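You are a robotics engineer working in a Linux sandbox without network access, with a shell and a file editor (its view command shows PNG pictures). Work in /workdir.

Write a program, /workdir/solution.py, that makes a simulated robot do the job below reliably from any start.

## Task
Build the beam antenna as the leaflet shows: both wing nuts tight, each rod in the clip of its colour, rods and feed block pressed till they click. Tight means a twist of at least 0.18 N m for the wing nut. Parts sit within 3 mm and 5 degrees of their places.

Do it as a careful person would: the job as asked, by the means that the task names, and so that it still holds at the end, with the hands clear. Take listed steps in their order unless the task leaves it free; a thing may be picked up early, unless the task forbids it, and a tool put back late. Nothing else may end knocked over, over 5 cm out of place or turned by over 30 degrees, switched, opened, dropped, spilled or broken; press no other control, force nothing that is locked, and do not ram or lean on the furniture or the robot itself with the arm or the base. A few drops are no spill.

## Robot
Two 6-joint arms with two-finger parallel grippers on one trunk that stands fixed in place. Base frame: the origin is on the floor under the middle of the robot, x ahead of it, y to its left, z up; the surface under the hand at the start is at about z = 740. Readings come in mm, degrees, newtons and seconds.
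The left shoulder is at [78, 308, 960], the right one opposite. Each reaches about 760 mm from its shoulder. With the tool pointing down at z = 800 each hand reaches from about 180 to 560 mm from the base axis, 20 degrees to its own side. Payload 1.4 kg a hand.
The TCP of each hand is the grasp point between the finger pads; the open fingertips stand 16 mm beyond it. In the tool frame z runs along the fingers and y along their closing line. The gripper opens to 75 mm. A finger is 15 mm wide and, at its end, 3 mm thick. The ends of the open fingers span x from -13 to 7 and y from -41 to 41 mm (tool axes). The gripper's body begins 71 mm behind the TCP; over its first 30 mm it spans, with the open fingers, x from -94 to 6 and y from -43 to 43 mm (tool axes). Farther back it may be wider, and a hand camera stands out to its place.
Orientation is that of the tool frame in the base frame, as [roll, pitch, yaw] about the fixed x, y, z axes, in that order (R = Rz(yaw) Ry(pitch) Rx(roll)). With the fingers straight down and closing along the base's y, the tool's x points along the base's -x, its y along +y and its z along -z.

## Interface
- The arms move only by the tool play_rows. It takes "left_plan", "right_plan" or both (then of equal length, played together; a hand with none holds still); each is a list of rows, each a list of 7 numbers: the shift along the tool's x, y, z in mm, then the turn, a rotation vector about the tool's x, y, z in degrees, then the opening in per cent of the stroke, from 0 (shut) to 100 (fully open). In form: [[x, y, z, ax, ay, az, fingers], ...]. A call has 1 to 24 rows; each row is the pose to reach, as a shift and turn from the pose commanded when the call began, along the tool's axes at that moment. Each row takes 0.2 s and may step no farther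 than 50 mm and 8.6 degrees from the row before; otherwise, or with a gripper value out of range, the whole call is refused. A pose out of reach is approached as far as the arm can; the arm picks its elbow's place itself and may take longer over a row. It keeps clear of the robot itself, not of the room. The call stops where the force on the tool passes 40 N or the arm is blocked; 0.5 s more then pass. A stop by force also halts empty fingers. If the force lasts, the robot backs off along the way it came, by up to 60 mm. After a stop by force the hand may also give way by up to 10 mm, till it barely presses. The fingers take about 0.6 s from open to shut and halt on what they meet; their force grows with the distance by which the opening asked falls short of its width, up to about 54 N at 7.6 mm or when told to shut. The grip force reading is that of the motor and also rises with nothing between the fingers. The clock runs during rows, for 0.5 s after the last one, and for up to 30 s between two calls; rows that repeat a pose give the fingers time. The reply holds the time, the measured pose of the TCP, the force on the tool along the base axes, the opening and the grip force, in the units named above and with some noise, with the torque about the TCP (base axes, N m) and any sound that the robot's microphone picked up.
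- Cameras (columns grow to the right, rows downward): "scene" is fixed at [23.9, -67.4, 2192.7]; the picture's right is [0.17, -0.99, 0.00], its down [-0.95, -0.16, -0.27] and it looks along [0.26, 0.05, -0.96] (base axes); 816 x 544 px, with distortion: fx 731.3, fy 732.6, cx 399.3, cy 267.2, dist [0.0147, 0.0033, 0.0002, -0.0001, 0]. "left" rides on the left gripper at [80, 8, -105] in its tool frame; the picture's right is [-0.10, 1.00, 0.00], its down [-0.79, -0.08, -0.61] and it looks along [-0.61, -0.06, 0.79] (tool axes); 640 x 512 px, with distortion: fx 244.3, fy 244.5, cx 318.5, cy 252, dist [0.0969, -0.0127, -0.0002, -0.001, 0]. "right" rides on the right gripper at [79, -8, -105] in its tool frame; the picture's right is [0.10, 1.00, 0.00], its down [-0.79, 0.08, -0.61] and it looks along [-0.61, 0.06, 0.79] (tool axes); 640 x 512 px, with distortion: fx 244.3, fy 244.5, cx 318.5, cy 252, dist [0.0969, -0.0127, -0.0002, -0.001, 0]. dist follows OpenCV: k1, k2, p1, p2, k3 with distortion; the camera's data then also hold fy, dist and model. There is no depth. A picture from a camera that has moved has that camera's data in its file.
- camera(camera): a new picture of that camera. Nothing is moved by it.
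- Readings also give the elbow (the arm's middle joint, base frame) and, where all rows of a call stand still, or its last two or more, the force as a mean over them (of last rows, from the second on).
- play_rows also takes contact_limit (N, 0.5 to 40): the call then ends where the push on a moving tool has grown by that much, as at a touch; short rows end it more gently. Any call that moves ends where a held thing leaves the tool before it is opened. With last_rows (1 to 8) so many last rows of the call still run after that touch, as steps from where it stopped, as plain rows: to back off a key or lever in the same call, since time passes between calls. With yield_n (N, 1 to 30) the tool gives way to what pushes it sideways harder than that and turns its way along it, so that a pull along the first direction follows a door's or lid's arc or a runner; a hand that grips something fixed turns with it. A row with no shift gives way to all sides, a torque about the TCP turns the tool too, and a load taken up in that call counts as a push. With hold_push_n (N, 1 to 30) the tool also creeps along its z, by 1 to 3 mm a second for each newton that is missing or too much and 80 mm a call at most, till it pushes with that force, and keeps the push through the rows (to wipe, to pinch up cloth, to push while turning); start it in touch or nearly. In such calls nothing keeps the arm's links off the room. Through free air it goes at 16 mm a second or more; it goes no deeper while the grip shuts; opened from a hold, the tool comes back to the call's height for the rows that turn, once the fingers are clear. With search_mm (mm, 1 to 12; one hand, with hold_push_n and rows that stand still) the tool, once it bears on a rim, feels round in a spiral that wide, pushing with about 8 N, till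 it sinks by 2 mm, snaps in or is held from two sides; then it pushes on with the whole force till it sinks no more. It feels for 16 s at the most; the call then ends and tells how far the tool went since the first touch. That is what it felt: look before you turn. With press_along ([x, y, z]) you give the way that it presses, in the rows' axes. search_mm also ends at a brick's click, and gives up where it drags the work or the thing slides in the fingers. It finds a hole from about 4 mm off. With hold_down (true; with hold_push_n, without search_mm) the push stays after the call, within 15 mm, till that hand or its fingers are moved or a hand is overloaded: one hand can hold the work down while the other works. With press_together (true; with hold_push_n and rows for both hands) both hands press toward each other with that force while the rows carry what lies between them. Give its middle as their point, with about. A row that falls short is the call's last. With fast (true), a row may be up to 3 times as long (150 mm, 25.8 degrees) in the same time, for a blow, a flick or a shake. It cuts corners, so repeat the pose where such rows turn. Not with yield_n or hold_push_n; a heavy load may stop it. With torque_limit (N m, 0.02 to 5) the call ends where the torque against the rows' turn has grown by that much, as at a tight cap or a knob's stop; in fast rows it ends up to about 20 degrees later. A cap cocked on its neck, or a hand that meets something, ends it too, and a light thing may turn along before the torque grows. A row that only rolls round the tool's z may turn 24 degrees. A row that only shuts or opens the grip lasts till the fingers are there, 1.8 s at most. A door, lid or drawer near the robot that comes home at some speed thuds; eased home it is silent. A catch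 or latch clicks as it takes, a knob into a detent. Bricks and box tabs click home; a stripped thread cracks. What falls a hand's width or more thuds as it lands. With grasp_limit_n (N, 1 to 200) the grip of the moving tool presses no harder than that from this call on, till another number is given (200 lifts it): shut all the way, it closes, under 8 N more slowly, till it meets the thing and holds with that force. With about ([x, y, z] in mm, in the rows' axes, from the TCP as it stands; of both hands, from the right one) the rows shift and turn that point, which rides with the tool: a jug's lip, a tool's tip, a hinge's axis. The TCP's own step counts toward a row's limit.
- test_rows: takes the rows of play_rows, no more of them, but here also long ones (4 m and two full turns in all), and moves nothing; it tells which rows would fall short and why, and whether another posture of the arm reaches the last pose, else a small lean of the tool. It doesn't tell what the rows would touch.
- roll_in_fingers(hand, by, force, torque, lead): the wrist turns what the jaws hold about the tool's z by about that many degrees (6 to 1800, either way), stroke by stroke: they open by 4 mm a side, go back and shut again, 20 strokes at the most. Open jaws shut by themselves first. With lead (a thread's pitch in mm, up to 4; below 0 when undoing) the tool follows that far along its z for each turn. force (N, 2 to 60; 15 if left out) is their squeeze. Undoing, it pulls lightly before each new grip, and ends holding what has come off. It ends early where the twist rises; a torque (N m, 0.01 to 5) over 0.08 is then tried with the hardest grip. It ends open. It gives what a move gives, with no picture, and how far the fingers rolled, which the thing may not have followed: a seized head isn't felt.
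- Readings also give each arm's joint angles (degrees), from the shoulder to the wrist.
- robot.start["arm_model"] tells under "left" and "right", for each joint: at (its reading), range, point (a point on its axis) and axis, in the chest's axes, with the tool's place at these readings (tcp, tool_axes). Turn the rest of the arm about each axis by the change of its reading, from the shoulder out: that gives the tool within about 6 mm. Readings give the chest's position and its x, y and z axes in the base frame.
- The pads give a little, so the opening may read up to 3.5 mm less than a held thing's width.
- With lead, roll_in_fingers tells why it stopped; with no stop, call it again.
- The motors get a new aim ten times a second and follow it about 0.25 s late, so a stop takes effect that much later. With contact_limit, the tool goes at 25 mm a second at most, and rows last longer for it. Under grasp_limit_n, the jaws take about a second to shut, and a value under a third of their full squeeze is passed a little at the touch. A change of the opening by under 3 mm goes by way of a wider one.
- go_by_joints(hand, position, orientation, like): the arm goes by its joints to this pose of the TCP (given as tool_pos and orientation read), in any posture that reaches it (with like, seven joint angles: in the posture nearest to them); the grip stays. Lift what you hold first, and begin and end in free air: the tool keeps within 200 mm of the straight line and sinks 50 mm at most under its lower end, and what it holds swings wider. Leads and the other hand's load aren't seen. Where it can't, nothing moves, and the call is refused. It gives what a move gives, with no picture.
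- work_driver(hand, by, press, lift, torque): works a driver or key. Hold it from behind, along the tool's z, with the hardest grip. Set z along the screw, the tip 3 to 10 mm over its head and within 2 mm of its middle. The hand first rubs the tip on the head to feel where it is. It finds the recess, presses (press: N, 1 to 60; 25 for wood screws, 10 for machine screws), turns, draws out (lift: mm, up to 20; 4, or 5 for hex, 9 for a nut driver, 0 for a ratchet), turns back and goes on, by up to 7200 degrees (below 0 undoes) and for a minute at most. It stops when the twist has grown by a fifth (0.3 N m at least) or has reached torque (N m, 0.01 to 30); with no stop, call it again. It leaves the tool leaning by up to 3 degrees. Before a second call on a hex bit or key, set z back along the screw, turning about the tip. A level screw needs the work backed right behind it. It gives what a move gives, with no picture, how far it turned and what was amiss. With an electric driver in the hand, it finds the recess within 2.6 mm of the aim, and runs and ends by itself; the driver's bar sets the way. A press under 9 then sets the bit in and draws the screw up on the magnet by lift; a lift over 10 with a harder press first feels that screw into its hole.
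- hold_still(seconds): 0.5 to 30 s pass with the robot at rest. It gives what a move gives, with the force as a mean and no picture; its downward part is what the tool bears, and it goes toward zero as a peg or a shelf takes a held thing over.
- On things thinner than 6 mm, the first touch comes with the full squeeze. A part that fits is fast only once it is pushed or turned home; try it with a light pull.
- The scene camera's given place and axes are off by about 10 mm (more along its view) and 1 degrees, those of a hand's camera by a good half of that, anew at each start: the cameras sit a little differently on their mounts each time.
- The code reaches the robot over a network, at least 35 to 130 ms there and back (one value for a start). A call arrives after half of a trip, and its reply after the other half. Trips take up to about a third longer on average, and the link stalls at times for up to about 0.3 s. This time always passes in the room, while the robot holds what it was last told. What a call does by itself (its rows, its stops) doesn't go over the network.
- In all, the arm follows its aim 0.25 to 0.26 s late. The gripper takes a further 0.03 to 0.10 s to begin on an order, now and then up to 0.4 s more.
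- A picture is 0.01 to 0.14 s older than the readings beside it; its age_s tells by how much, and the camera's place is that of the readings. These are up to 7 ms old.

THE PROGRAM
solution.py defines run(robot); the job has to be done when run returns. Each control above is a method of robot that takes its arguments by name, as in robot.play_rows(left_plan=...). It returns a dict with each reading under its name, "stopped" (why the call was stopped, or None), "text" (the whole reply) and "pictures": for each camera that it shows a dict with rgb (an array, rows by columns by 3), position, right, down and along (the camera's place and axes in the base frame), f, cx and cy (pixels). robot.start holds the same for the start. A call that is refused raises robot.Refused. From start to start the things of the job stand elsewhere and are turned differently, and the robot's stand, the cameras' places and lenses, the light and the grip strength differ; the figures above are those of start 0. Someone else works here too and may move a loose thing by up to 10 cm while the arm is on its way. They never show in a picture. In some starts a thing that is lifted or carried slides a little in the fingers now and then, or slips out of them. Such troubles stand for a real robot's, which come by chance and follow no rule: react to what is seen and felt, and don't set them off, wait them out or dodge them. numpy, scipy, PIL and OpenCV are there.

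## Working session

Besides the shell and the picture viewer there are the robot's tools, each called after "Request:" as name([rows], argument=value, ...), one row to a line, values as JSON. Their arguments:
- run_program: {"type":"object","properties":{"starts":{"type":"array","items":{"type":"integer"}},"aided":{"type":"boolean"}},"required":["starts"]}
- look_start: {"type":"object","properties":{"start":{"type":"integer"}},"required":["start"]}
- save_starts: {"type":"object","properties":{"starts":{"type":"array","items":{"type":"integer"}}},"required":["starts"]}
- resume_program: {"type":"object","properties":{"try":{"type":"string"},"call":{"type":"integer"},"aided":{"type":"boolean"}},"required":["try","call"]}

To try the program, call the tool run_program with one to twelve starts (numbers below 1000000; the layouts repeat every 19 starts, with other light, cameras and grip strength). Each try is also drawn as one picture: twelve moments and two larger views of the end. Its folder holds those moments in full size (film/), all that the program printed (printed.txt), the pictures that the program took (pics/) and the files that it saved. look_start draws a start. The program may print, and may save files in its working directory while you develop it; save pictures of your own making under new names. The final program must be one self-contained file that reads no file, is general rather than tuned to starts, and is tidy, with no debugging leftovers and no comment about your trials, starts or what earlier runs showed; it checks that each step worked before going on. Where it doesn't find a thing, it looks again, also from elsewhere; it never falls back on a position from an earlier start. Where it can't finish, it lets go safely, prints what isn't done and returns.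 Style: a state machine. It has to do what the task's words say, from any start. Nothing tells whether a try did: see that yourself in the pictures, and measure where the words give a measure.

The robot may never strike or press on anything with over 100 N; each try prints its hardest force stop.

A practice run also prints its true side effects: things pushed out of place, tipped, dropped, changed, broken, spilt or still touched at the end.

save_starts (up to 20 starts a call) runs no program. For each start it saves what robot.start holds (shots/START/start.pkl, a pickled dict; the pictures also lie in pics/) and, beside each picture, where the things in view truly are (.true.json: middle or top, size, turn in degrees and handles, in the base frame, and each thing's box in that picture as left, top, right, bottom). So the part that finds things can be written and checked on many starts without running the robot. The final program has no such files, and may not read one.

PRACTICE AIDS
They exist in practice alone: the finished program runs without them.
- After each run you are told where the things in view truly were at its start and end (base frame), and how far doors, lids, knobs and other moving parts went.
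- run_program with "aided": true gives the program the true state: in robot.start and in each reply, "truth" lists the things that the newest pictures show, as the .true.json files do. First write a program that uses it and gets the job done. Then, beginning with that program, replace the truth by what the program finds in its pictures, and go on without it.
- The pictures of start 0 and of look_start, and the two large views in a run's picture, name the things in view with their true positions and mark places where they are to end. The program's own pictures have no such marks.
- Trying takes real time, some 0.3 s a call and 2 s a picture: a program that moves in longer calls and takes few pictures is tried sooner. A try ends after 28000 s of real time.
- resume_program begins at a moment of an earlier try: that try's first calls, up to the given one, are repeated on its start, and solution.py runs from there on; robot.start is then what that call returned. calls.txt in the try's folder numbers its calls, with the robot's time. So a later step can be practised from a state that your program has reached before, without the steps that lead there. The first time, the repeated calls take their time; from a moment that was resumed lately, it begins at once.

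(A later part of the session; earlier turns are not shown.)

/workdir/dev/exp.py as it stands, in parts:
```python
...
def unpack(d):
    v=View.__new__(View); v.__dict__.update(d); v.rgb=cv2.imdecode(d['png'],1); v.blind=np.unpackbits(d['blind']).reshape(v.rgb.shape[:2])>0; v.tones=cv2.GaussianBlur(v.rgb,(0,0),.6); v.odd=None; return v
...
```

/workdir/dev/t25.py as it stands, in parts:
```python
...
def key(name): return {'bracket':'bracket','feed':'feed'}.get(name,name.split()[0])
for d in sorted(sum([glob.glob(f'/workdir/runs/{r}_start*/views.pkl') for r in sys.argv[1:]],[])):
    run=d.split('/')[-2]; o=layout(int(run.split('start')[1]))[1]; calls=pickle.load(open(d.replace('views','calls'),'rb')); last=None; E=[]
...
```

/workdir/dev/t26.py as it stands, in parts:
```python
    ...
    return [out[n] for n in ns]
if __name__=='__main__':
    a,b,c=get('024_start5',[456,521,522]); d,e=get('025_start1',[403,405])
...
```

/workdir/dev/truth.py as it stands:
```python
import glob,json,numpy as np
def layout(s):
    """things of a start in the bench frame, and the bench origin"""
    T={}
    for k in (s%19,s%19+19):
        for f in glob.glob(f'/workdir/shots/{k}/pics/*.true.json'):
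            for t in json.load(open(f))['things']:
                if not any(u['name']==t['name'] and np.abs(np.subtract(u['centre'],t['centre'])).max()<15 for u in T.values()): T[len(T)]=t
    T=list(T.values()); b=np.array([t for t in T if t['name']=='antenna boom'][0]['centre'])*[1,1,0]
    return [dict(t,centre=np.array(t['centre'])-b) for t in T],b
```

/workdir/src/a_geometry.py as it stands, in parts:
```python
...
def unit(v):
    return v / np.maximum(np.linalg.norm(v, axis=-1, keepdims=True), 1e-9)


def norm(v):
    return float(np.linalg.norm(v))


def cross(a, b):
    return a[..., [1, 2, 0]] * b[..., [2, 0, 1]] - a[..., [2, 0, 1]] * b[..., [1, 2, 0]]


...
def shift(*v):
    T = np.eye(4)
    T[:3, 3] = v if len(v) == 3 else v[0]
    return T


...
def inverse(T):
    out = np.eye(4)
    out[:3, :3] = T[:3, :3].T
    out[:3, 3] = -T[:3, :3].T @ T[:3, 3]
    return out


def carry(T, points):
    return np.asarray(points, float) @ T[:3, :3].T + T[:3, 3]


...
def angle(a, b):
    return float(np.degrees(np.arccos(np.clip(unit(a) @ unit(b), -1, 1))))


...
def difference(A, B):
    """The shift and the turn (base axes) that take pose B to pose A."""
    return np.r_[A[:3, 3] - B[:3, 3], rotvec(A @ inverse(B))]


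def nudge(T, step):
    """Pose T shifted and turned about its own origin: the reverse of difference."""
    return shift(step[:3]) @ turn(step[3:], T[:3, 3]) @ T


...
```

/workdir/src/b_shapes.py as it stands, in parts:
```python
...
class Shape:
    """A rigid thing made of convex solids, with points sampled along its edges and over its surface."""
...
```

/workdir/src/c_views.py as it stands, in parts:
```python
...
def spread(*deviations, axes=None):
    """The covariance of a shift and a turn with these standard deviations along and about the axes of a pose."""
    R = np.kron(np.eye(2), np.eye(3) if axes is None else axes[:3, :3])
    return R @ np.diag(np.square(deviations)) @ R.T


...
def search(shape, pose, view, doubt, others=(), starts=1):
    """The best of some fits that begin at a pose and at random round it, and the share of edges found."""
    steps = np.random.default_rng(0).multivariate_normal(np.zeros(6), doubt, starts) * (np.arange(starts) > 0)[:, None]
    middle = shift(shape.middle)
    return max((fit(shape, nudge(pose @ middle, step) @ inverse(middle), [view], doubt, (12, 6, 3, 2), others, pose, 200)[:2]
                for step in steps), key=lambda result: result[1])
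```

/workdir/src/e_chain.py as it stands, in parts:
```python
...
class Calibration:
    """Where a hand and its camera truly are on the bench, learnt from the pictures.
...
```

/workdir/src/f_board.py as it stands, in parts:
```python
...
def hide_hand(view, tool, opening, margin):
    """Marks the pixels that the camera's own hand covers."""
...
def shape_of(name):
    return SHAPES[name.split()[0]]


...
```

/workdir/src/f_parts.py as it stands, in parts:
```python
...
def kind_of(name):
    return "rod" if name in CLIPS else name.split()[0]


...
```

View /workdir/v/a.png

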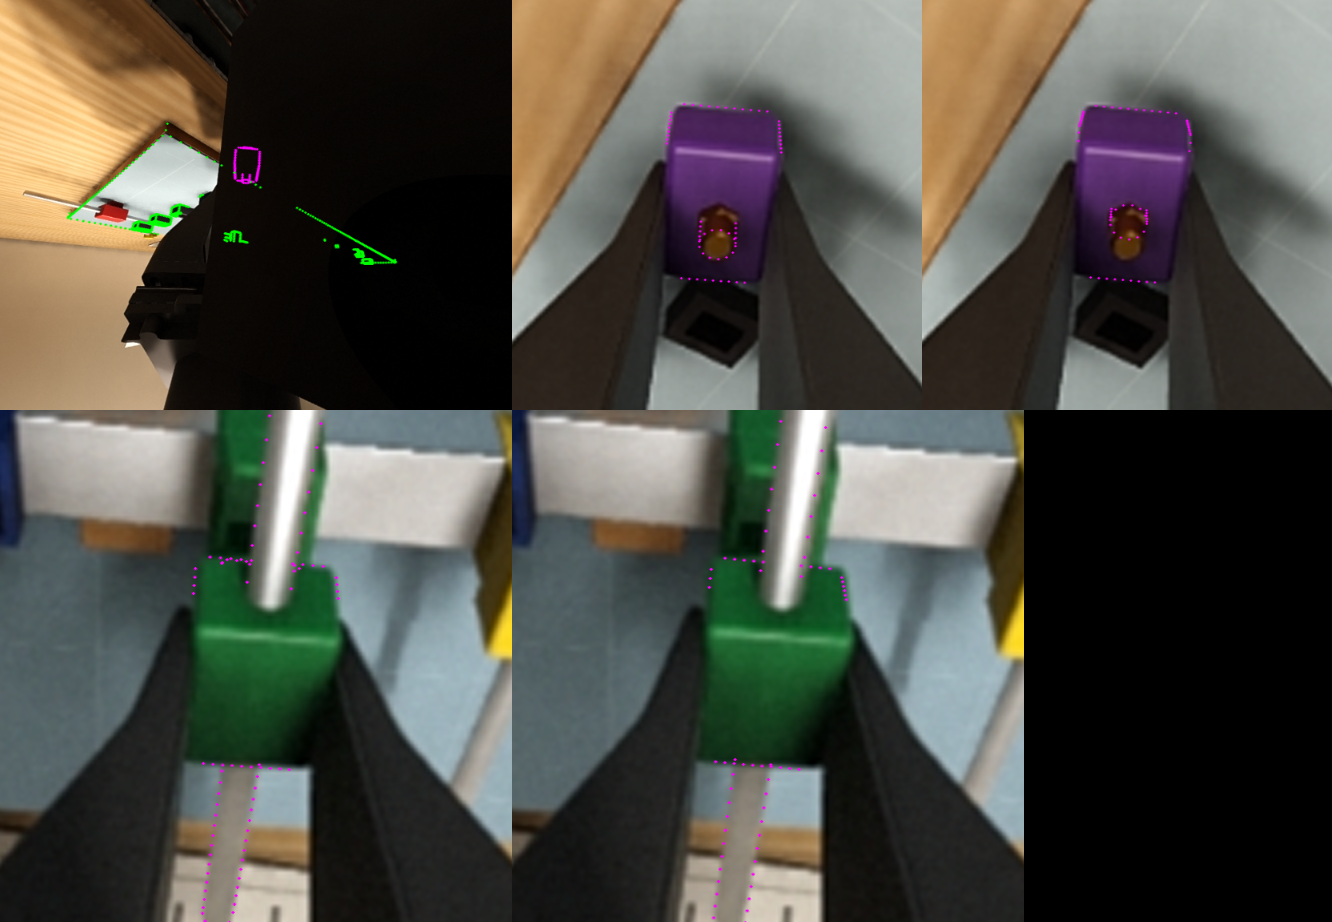

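```bash
cd /workdir; cat src/b_shapes.py
```

```text
# ---------------------------------------------------------------------------- shapes

SHARP, ROUND_LEFT, ROUND_RIGHT = range(3)


class Shape:
    """A rigid thing made of convex solids, with points sampled along its edges and over its surface."""

    def __init__(self, spacing=2.0):
        self.spacing = spacing
        self.rows, self.solids, self.corners, self.clouds = [], [], [], []

    def edge(self, a, b, n1, n2, radius=0.0, kind=SHARP, count=None):
        a, b = np.array(a, float), np.array(b, float)
        count = count or max(1, round(norm(b - a) / self.spacing))
        for share in (np.arange(count) + 0.5) / count:
            self.rows.append(np.r_[a + share * (b - a), unit(b - a), n1, n2, radius, kind])

    def solid(self, corners):
        corners = np.array(corners, float)
        planes = np.unique(ConvexHull(corners).equations.round(6), axis=0)
        self.solids.append(planes)
        self.corners.append(corners)
        if np.ptp(corners, axis=0).prod() < 1e6:
            ticks = [np.linspace(a, b, int((b - a) / 2.5) + 2) for a, b in zip(corners.min(0), corners.max(0))]
            grid = np.stack(np.meshgrid(*ticks), -1).reshape(-1, 3)
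            heights = grid @ planes[:, :3].T + planes[:, 3]
            height, nearest = heights.max(1), planes[heights.argmax(1), :3]
            self.clouds.append((grid - height[:, None] * nearest)[abs(height) < 1.1])

    def box(self, low, high, radius=0.0, edges=True, foot=True):
        span = np.array([low, high], float)
        inner = span + [[radius], [-radius]]
        for k in range(3 if edges else 0):
            i, j = (k + 1) % 3, (k + 2) % 3
            for si, sj in itertools.product((0, 1), repeat=2):
                ends = inner.copy()
                ends[:, i], ends[:, j] = inner[si, i], inner[sj, j]
                n1, n2 = np.eye(3)[i] * (2 * si - 1), np.eye(3)[j] * (2 * sj - 1)
                if foot or min(n1[2], n2[2]) >= 0:
                    self.edge(*ends, n1, n2, radius)
        self.solid(list(itertools.product(*((span + inner) / 2).T)))

    def socket(self, middle, outer, inner, low, high):
        """Four walls round an upright rectangular hole."""
        at = np.array([*middle, 0.0])
        for k, side in itertools.product((0, 1), (-1, 1)):
            out, along = np.eye(3)[k] * side, np.eye(3)[1 - k]
            for half, n in ((outer, out), (inner, -out)):
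                mid = at + out * half[k] + Z * high
                self.edge(mid - along * half[1 - k], mid + along * half[1 - k], n, Z)
            mid = at + out * outer[k] + Z * low
            self.edge(mid - along * outer[1 - k], mid + along * outer[1 - k], out, -Z)
            across = along * side * (1 - 2 * k)
            post = at + out * outer[k] + across * outer[1 - k]
            self.edge(post + Z * low, post + Z * high, out, across)
            self.solid([at + out * depth + along * outer[1 - k] * s + Z * z
                        for depth in (inner[k], outer[k]) for s in (-1, 1) for z in (low, high)])

    def circle(self, middle, axis, radius, hole=False):
        T = frame(X if abs(axis[0]) < 0.9 else Y, axis)
        count = max(10, round(2 * np.pi * radius / self.spacing))
        for t in np.arange(count) * 2 * np.pi / count:
            out = T[:3, :2] @ [np.cos(t), np.sin(t)]
            point, along = middle + radius * out, cross(axis, out)
            self.edge(point - along, point + along, -out if hole else out, axis, count=1)

    def cylinder(self, a, b, radius, rims=(True, True), count=None):
        a, b = np.array(a, float), np.array(b, float)
        axis = unit(b - a)
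        for kind in (ROUND_LEFT, ROUND_RIGHT):
            self.edge(a, b, axis, axis, radius, kind, count)
        for end, out, shown in zip((a, b), (-axis, axis), rims):
            if shown:
                self.circle(end, out, radius)
        T = frame(X if abs(axis[0]) < 0.9 else Y, axis)
        ring = [radius * T[:3, :2] @ [np.cos(t), np.sin(t)] for t in np.arange(8) * np.pi / 4]
        self.solid([end + r for end in (a, b) for r in ring])

    def plate(self, outline, half, shown):
        """A convex outline in the x-z plane, thick along y; shown lists the sides that are edges."""
        points = np.array([[x, 0, z] for x, z in outline], float)
        sides = [(points[i], points[(i + 1) % len(points)]) for i in range(len(points))]
        normals = [unit(cross(b - a, Y)) for a, b in sides]
        normals = [n * np.sign(n @ (a - points.mean(0))) for n, (a, _) in zip(normals, sides)]
        for i in shown:
            a, b = sides[i]
            for s in (-1, 1):
                self.edge(a + s * half * Y, b + s * half * Y, normals[i], s * Y)
            if (i + 1) % len(points) in shown:
                self.edge(b - half * Y, b + half * Y, normals[i], normals[(i + 1) % len(points)])
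        self.solid([p + s * half * Y for p in points for s in (-1, 1)])

    def add(self, other, pose):
        back = pose[:3, :3].T
        self.rows += list(np.c_[carry(pose, other.point), other.along @ back, other.n1 @ back, other.n2 @ back,
                                other.radius, other.kind])
        self.solids += [np.c_[p[:, :3] @ back, p[:, 3] - p[:, :3] @ back @ pose[:3, 3]] for p in other.solids]
        self.corners += [carry(pose, corners) for corners in other.corners]
        self.clouds.append(carry(pose, other.cloud))

    def done(self):
        rows = np.array(self.rows)
        self.point, self.along, self.n1, self.n2 = (rows[:, i:i + 3] for i in (0, 3, 6, 9))
        self.radius, self.kind = rows[:, 12], rows[:, 13]
        self.planes = np.vstack(self.solids)
        self.first = np.cumsum([0] + [len(s) for s in self.solids[:-1]])
        self.hull, self.cloud = np.vstack(self.corners), np.vstack([np.zeros((0, 3)), *self.clouds])
        self.middle = (self.hull.min(0) + self.hull.max(0)) / 2
        return self

    def within(self, k):
        """Which surface points belong to this one of the solids."""
        return (self.cloud @ self.solids[k][:, :3].T + self.solids[k][:, 3]).max(1) < 0.5

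    def outline(self, eye):
        """Where the edge samples show from the eye, and which of them make an edge in its picture."""
        sight = self.point - eye
        front1, front2 = (sight * self.n1).sum(1) < 0, (sight * self.n2).sum(1) < 0
        aside, out = unit(cross(self.along, sight)), unit(self.n1 + self.n2)
        curved = self.kind >= ROUND_LEFT
        side = np.where(curved, np.where(self.kind == ROUND_LEFT, 1, -1), np.sign((aside * out).sum(1)))
        rim = curved | (front1 != front2)
        points = self.point + self.radius[:, None] * np.where(rim[:, None], aside * side[:, None], out)
        return points, rim | (front1 & (self.radius < 1))

    def hides(self, eye, points, depth=0.35):
        """Which points lie behind or inside this shape, seen from the eye."""
        normals = self.planes[:, :3].astype(np.float32)
        start = (normals @ eye + self.planes[:, 3] + depth).astype(np.float32)
        rate = (points - eye).astype(np.float32) @ normals.T
        rate[np.abs(rate) < 1e-6] = 1e-6
        meet = -start / rate
        enter = np.maximum.reduceat(np.where(rate < 0, meet, 0), self.first, axis=1)
        leave = np.minimum.reduceat(np.where(rate > 0, meet, 1), self.first, axis=1)
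        return (enter < leave).any(1)


def thinned(points, spacing):
    """The means of the points in each cell of a grid."""
    cells = np.unique(np.floor(points / spacing).astype(int), axis=0, return_inverse=True)[1].ravel()
    return np.column_stack([np.bincount(cells, column) for column in points.T]) / np.bincount(cells)[:, None]


def joined(items):
    """One shape made of several, each with its pose."""
    whole = Shape()
    for shape, pose in items:
        whole.add(shape, pose)
    return whole.done()
```

```bash
cd /workdir/dev; awk -F'[][ ]' '$2>=102 && $2<=140' ../runs/025_start1/log.txt | grep -vE "  look|== " | cut -c1-150; awk -F'[][ ]' '$2>=362 && $2<=380' ../runs/024_start5/log.txt | grep -vE "  look|== |line up" | cut -c1-150
```

```text
[105 191.8]    seen white 0.62 0.19 [-127.56   71.06  761.53] 89.88
[105 191.8]    truth ([-128.0, 71.0, 762.0], 126.0, 90)
[105 191.8]    truth ([-128.0, 71.0, 762.0], 126.0, 90)
[105 191.8]    plan white 2.48 right 28 40.0 False 50.0
[108 198.4]    follow white 0.75 0.74 [-0.21  0.37  0.06  0.07  0.    0.03] [-0.16  0.76  0.11  0.42 -0.04 -0.  ]
[113 205.0]    at grasp [-2.34 -1.04 -0.92  0.03  0.32 -0.11] [-0.3 -0.5  1.9]
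[115 206.6]    grip 30.3 0.4 0.53 [ 1.89 -0.34 -0.01  0.13 -0.26 -0.15] [ 0.21  2.94  0.54 -0.61 -0.86  3.99]
[117 209.0]    load 0.58 0.63 30.1 [ 0.06  0.11 -0.07 -0.13 -0.06 -0.03] [-2.17 -0.23  3.73 -0.52 -0.51 -0.21]
[117 209.0]    destination 0.53 True [ -0.32  63.87 785.75]
[119 216.6]    truth ([-2.0, 62.0, 831.0], -93.0, 13)
[120 216.6]    load 0.59 0.61 30.1 [ 0.01  0.12 -0.08 -0.15 -0.07 -0.09] [-2.43 -0.47  3.79 -1.07 -0.65 -0.17]
[122 218.8]    load 0.57 0.59 30.1 [-0.02  0.11 -0.18 -0.14 -0.23 -0.1 ] [-1.88 -0.67  2.9  -0.9  -0.59 -0.42]
[124 221.3]    tap white 0 0 [0. 0.] [ 0.54 -2.34 14.79] [0. 0. 0.] [ 1.37 -1.19  7.38] [ 1.8  -1.74  7.33] False
[124 221.3]    truth ([2.0, 63.0, 810.0], -93.0, 13)
[126 223.2]    load 0.57 0.61 30.1 [-0.04  0.06 -0.01 -0.11 -0.02 -0.07] [-1.56 -0.57  2.5  -1.07 -0.28 -0.55]
[128 225.6]    tap white 0 1 [-1.08  1.05] [-1.71 -1.59 11.98] [0. 0. 0.] [-0.76  2.48  8.78] [0.14 1.67 9.12] False
[128 225.6]    truth ([1.0, 67.0, 812.0], -92.0, 13)
[130 227.4]    load 0.57 0.62 30.1 [ 0.04  0.1  -0.08 -0.13  0.   -0.11] [-1.55 -0.57  2.7  -1.03 -0.11 -0.54]
[132 229.8]    tap white 0 2 [-1.16  0.04] [-0.92 -1.21 14.31] [0. 0. 0.] [-1.14  0.02  7.06] [-0.38 -1.24  7.3 ] False
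[132 229.8]    truth ([0.0, 64.0, 810.0], -93.0, 12)
[134 231.7]    load 0.54 0.61 29.9 [-0.01  0.02 -0.05 -0.03 -0.05 -0.05] [-1.59 -0.58  2.71 -1.04 -0.17 -0.54]
[136 234.1]    tap white 0 3 [-0.93  0.79] [-3.65  0.3   7.55] [0. 0. 0.] [-3.12  0.04  3.33] [-2.56 -0.77  3.92] True
[138 237.6]    truth ([2.0, 64.0, 829.0], -92.0, 10)
[140 239.1]    load 0.64 0.65 29.9 [ 0.03  0.02 -0.04 -0.03 -0.01 -0.04] [ 0.2   0.22 -0.45 -0.4  -0.12 -0.31]
[362 699.8]    wring 0.41 [-0.13  0.29  0.05 -0.13  0.07  4.27] [-1.4 -0.2 -0.8]
[363 701.0]    wring 0.47 [-0.23  0.22  0.07 -0.1   0.1   4.67] [-2.1  0.   0.5]
[363 701.0]    turned 30.42 True None [-2.1  0.   0.5] [ 0.01 -0.06  0.47]
[366 704.1]    nut 0.72 790.19 [-0.32 -0.13  0.07 -0.03  0.02 -0.01]
[366 704.1]    truth ([1.0, 159.0, 801.0], 106.0, 0) ([1.0, 217.0, 801.0], -72.0, 0)
[366 704.1]    plan black 1.66 left 28 40.0 False 20.0
[370 709.3]    follow black 0.53 0.6 [ 0.76 -0.03 -0.   -0.26  0.04  0.86] [ 0.37  0.13 -0.64  0.37  0.34 -0.31]
[372 712.5]    at grasp [ 0.53  0.15  0.31  0.16  0.01 -0.02] [-1.8  0.3 -0.2]
[374 714.0]    grip 26.7 0.59 0.6 [ 0.04 -0.26 -0.29  0.76 -0.16 -0.78] [ 1.15  0.22 -0.84  0.63 -0.91  0.66]
[376 716.4]    load 0.32 0.76 26.7 [ 0.03 -0.05  0.09 -0.1  -0.09 -0.02] [-0.63 -0.25  7.39  0.45 -8.2  -0.77]
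[376 716.4]    destination 0.83 True [  0.91 115.67 785.76]
[377 721.1]    truth ([0.0, 118.0, 827.0], 90.0, 8)
[378 721.1]    load 0.84 0.85 26.7 [-0.16 -0.01  0.02  0.   -0.55 -0.02] [-0.45 -0.01  0.17 -0.04 -1.4  -0.08]
```

```bash
cd /workdir/dev; cat > t27.py <<'E'
"""collects first in-hand views whose estimate agrees with the truth"""
from exp import *
from truth import layout
import glob
def key(name): return {'bracket':'bracket','feed':'feed'}.get(name,name.split()[0])
out=[]
for d in sorted(sum([glob.glob(f'/workdir/runs/{r}_start*/views.pkl') for r in ('024','025')],[])):
    run=d.split('/')[-2]; o=layout(int(run.split('start')[1]))[1]; calls=pickle.load(open(d.replace('views','calls'),'rb')); cnt=0
    with open(d,'rb') as f:
        while True:
            try: v=pickle.load(f)
            except EOFError: break
            n=v['note']
            if not n or not n['load']: cnt=0; continue
            cnt+=1
            name,H=n['load']; tr=[t for t in calls[n['n']-1][2].get('truth',[]) if key(name) in t['name']]
            if not tr or cnt not in(2,3): continue
            P=v['tool']@H; c=shape_of(name).cloud; mid=carry(P,(c.min(0)+c.max(0))/2)
            t=min(tr,key=lambda t:norm(np.array(t['centre'])-o-mid)); e=(np.array(t['centre'])-o-mid)
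            if norm(e)<2.5 and abs(t['tilt']-angle(P[:3,2],Z))<1.3 and t['tilt']<3: out.append((run,v,name,H,n['opening']))
print(len(out)); pickle.dump(out,open('inhand.pkl','wb'))
E
python t27.py; cat > t28.py <<'E'
from exp import *
D=pickle.load(open('inhand.pkl','rb'))
def close(v,op):
    v=unpack(v); v.pose=inverse(v.tool)@v.pose; v.doubt=Calibration.GRAIN; hide_hand(v,np.eye(4),op,1); return v
def patch(every):
    def outline(self, eye):
        sight = self.point - eye
        front1, front2 = (sight * self.n1).sum(1) < 0, (sight * self.n2).sum(1) < 0
        aside, out = unit(cross(self.along, sight)), unit(self.n1 + self.n2)
        curved = self.kind >= ROUND_LEFT
        side = np.where(curved, np.where(self.kind == ROUND_LEFT, 1, -1), np.sign((aside * out).sum(1)))
        rim = curved | (front1 != front2)
        points = self.point + self.radius[:, None] * np.where(rim[:, None], aside * side[:, None], out)
        return points, rim | (front1 & ((self.radius < 1)|(np.arange(len(rim))%every==0)&(every<50)))
    Shape.outline=outline
if __name__=='__main__':
  for every in (99,2,1):
    patch(every); rnd=np.random.default_rng(0); res={}
    for run,v,name,H,op in D:
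        v=close(v,op); sh=shape_of(name); m=shift(sh.middle)
        H0=nudge(H@m,rnd.normal(0,1,6)*[2.5,0,2.5,0,6,0])@inverse(m)
        P,sc=search(sh,H0,v,spread(4,.4,4,.7,8,.7),starts=8); e=difference(P@m,H@m)
        res.setdefault((kind_of(name),int(op>24)),[]).append(np.r_[e[[0,1,2,4]],sc])
    for k,r in res.items(): r=np.array(r); print(every,k,len(r),'median',np.median(r,0),'abs 50/90',np.percentile(abs(r[:,:4]),50,axis=0),np.percentile(abs(r[:,:4]),90,axis=0))
E
python t28.py
```

```text
130
99 ('bracket', 0) 6 median [ 0.1  -0.07 -0.28  0.1   0.69] abs 50/90 [0.1  0.07 0.28 0.1 ] [0.2  0.2  0.39 0.14]
99 ('nut', 1) 11 median [ 0.94  0.05 -1.83 -0.92  0.74] abs 50/90 [0.94 0.08 1.83 0.92] [2.02 0.13 3.32 1.46]
99 ('rod', 0) 91 median [-0.38  0.02  0.6  -0.23  0.74] abs 50/90 [0.46 0.05 0.69 0.31] [1.39 0.15 1.83 1.88]
99 ('feed', 0) 6 median [-0.59  0.05  0.88 -0.07  0.72] abs 50/90 [0.91 0.07 0.96 0.34] [1.21 0.11 2.03 5.97]
99 ('rod', 1) 14 median [ 0.01 -0.03  0.01 -0.45  0.79] abs 50/90 [0.15 0.04 0.12 0.72] [0.27 0.11 0.25 1.92]
99 ('feed', 1) 2 median [ 0.34 -0.03 -0.76  0.91  0.7 ] abs 50/90 [1.14 0.11 2.02 1.36] [1.41 0.13 2.63 2.08]
2 ('bracket', 0) 6 median [ 0.17 -0.16 -0.38  0.24  0.68] abs 50/90 [0.17 0.16 0.38 0.24] [0.24 0.28 0.48 0.28]
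2 ('nut', 1) 11 median [ 0.94  0.05 -1.83 -0.92  0.74] abs 50/90 [0.94 0.08 1.83 0.92] [2.02 0.13 3.32 1.46]
2 ('rod', 0) 91 median [-0.29  0.02  0.45 -0.07  0.74] abs 50/90 [0.36 0.05 0.53 0.38] [1.29 0.13 1.82 1.53]
2 ('feed', 0) 6 median [-0.51  0.01  0.85 -0.07  0.72] abs 50/90 [0.87 0.08 1.49 0.26] [1.07 0.11 1.89 1.6 ]
2 ('rod', 1) 14 median [-0.02 -0.03  0.06 -0.11  0.8 ] abs 50/90 [0.18 0.05 0.16 0.82] [0.24 0.1  0.25 2.27]
2 ('feed', 1) 2 median [-1.06 -0.11  1.26 -2.97  0.68] abs 50/90 [1.06 0.21 1.26 2.97] [1.1  0.3  1.71 4.47]
1 ('bracket', 0) 6 median [ 0.18 -0.24 -0.4   0.29  0.67] abs 50/90 [0.18 0.24 0.4  0.29] [0.26 0.35 0.5  0.41]
1 ('nut', 1) 11 median [ 0.94  0.05 -1.83 -0.92  0.74] abs 50/90 [0.94 0.08 1.83 0.92] [2.02 0.13 3.32 1.46]
1 ('rod', 0) 91 median [-0.33  0.01  0.53 -0.02  0.74] abs 50/90 [0.44 0.04 0.64 0.5 ] [1.37 0.12 2.05 2.02]
1 ('feed', 0) 6 median [-0.47  0.01  0.8  -0.11  0.73] abs 50/90 [0.88 0.08 1.48 0.52] [1.04 0.14 1.83 1.65]
1 ('rod', 1) 14 median [-0.12 -0.04  0.14 -0.48  0.8 ] abs 50/90 [0.18 0.05 0.19 1.1 ] [0.33 0.1  0.4  2.  ]
1 ('feed', 1) 2 median [-0.95  0.04  1.09 -3.1   0.7 ] abs 50/90 [0.95 0.07 1.09 3.1 ] [1.08 0.1  1.67 4.66]
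```

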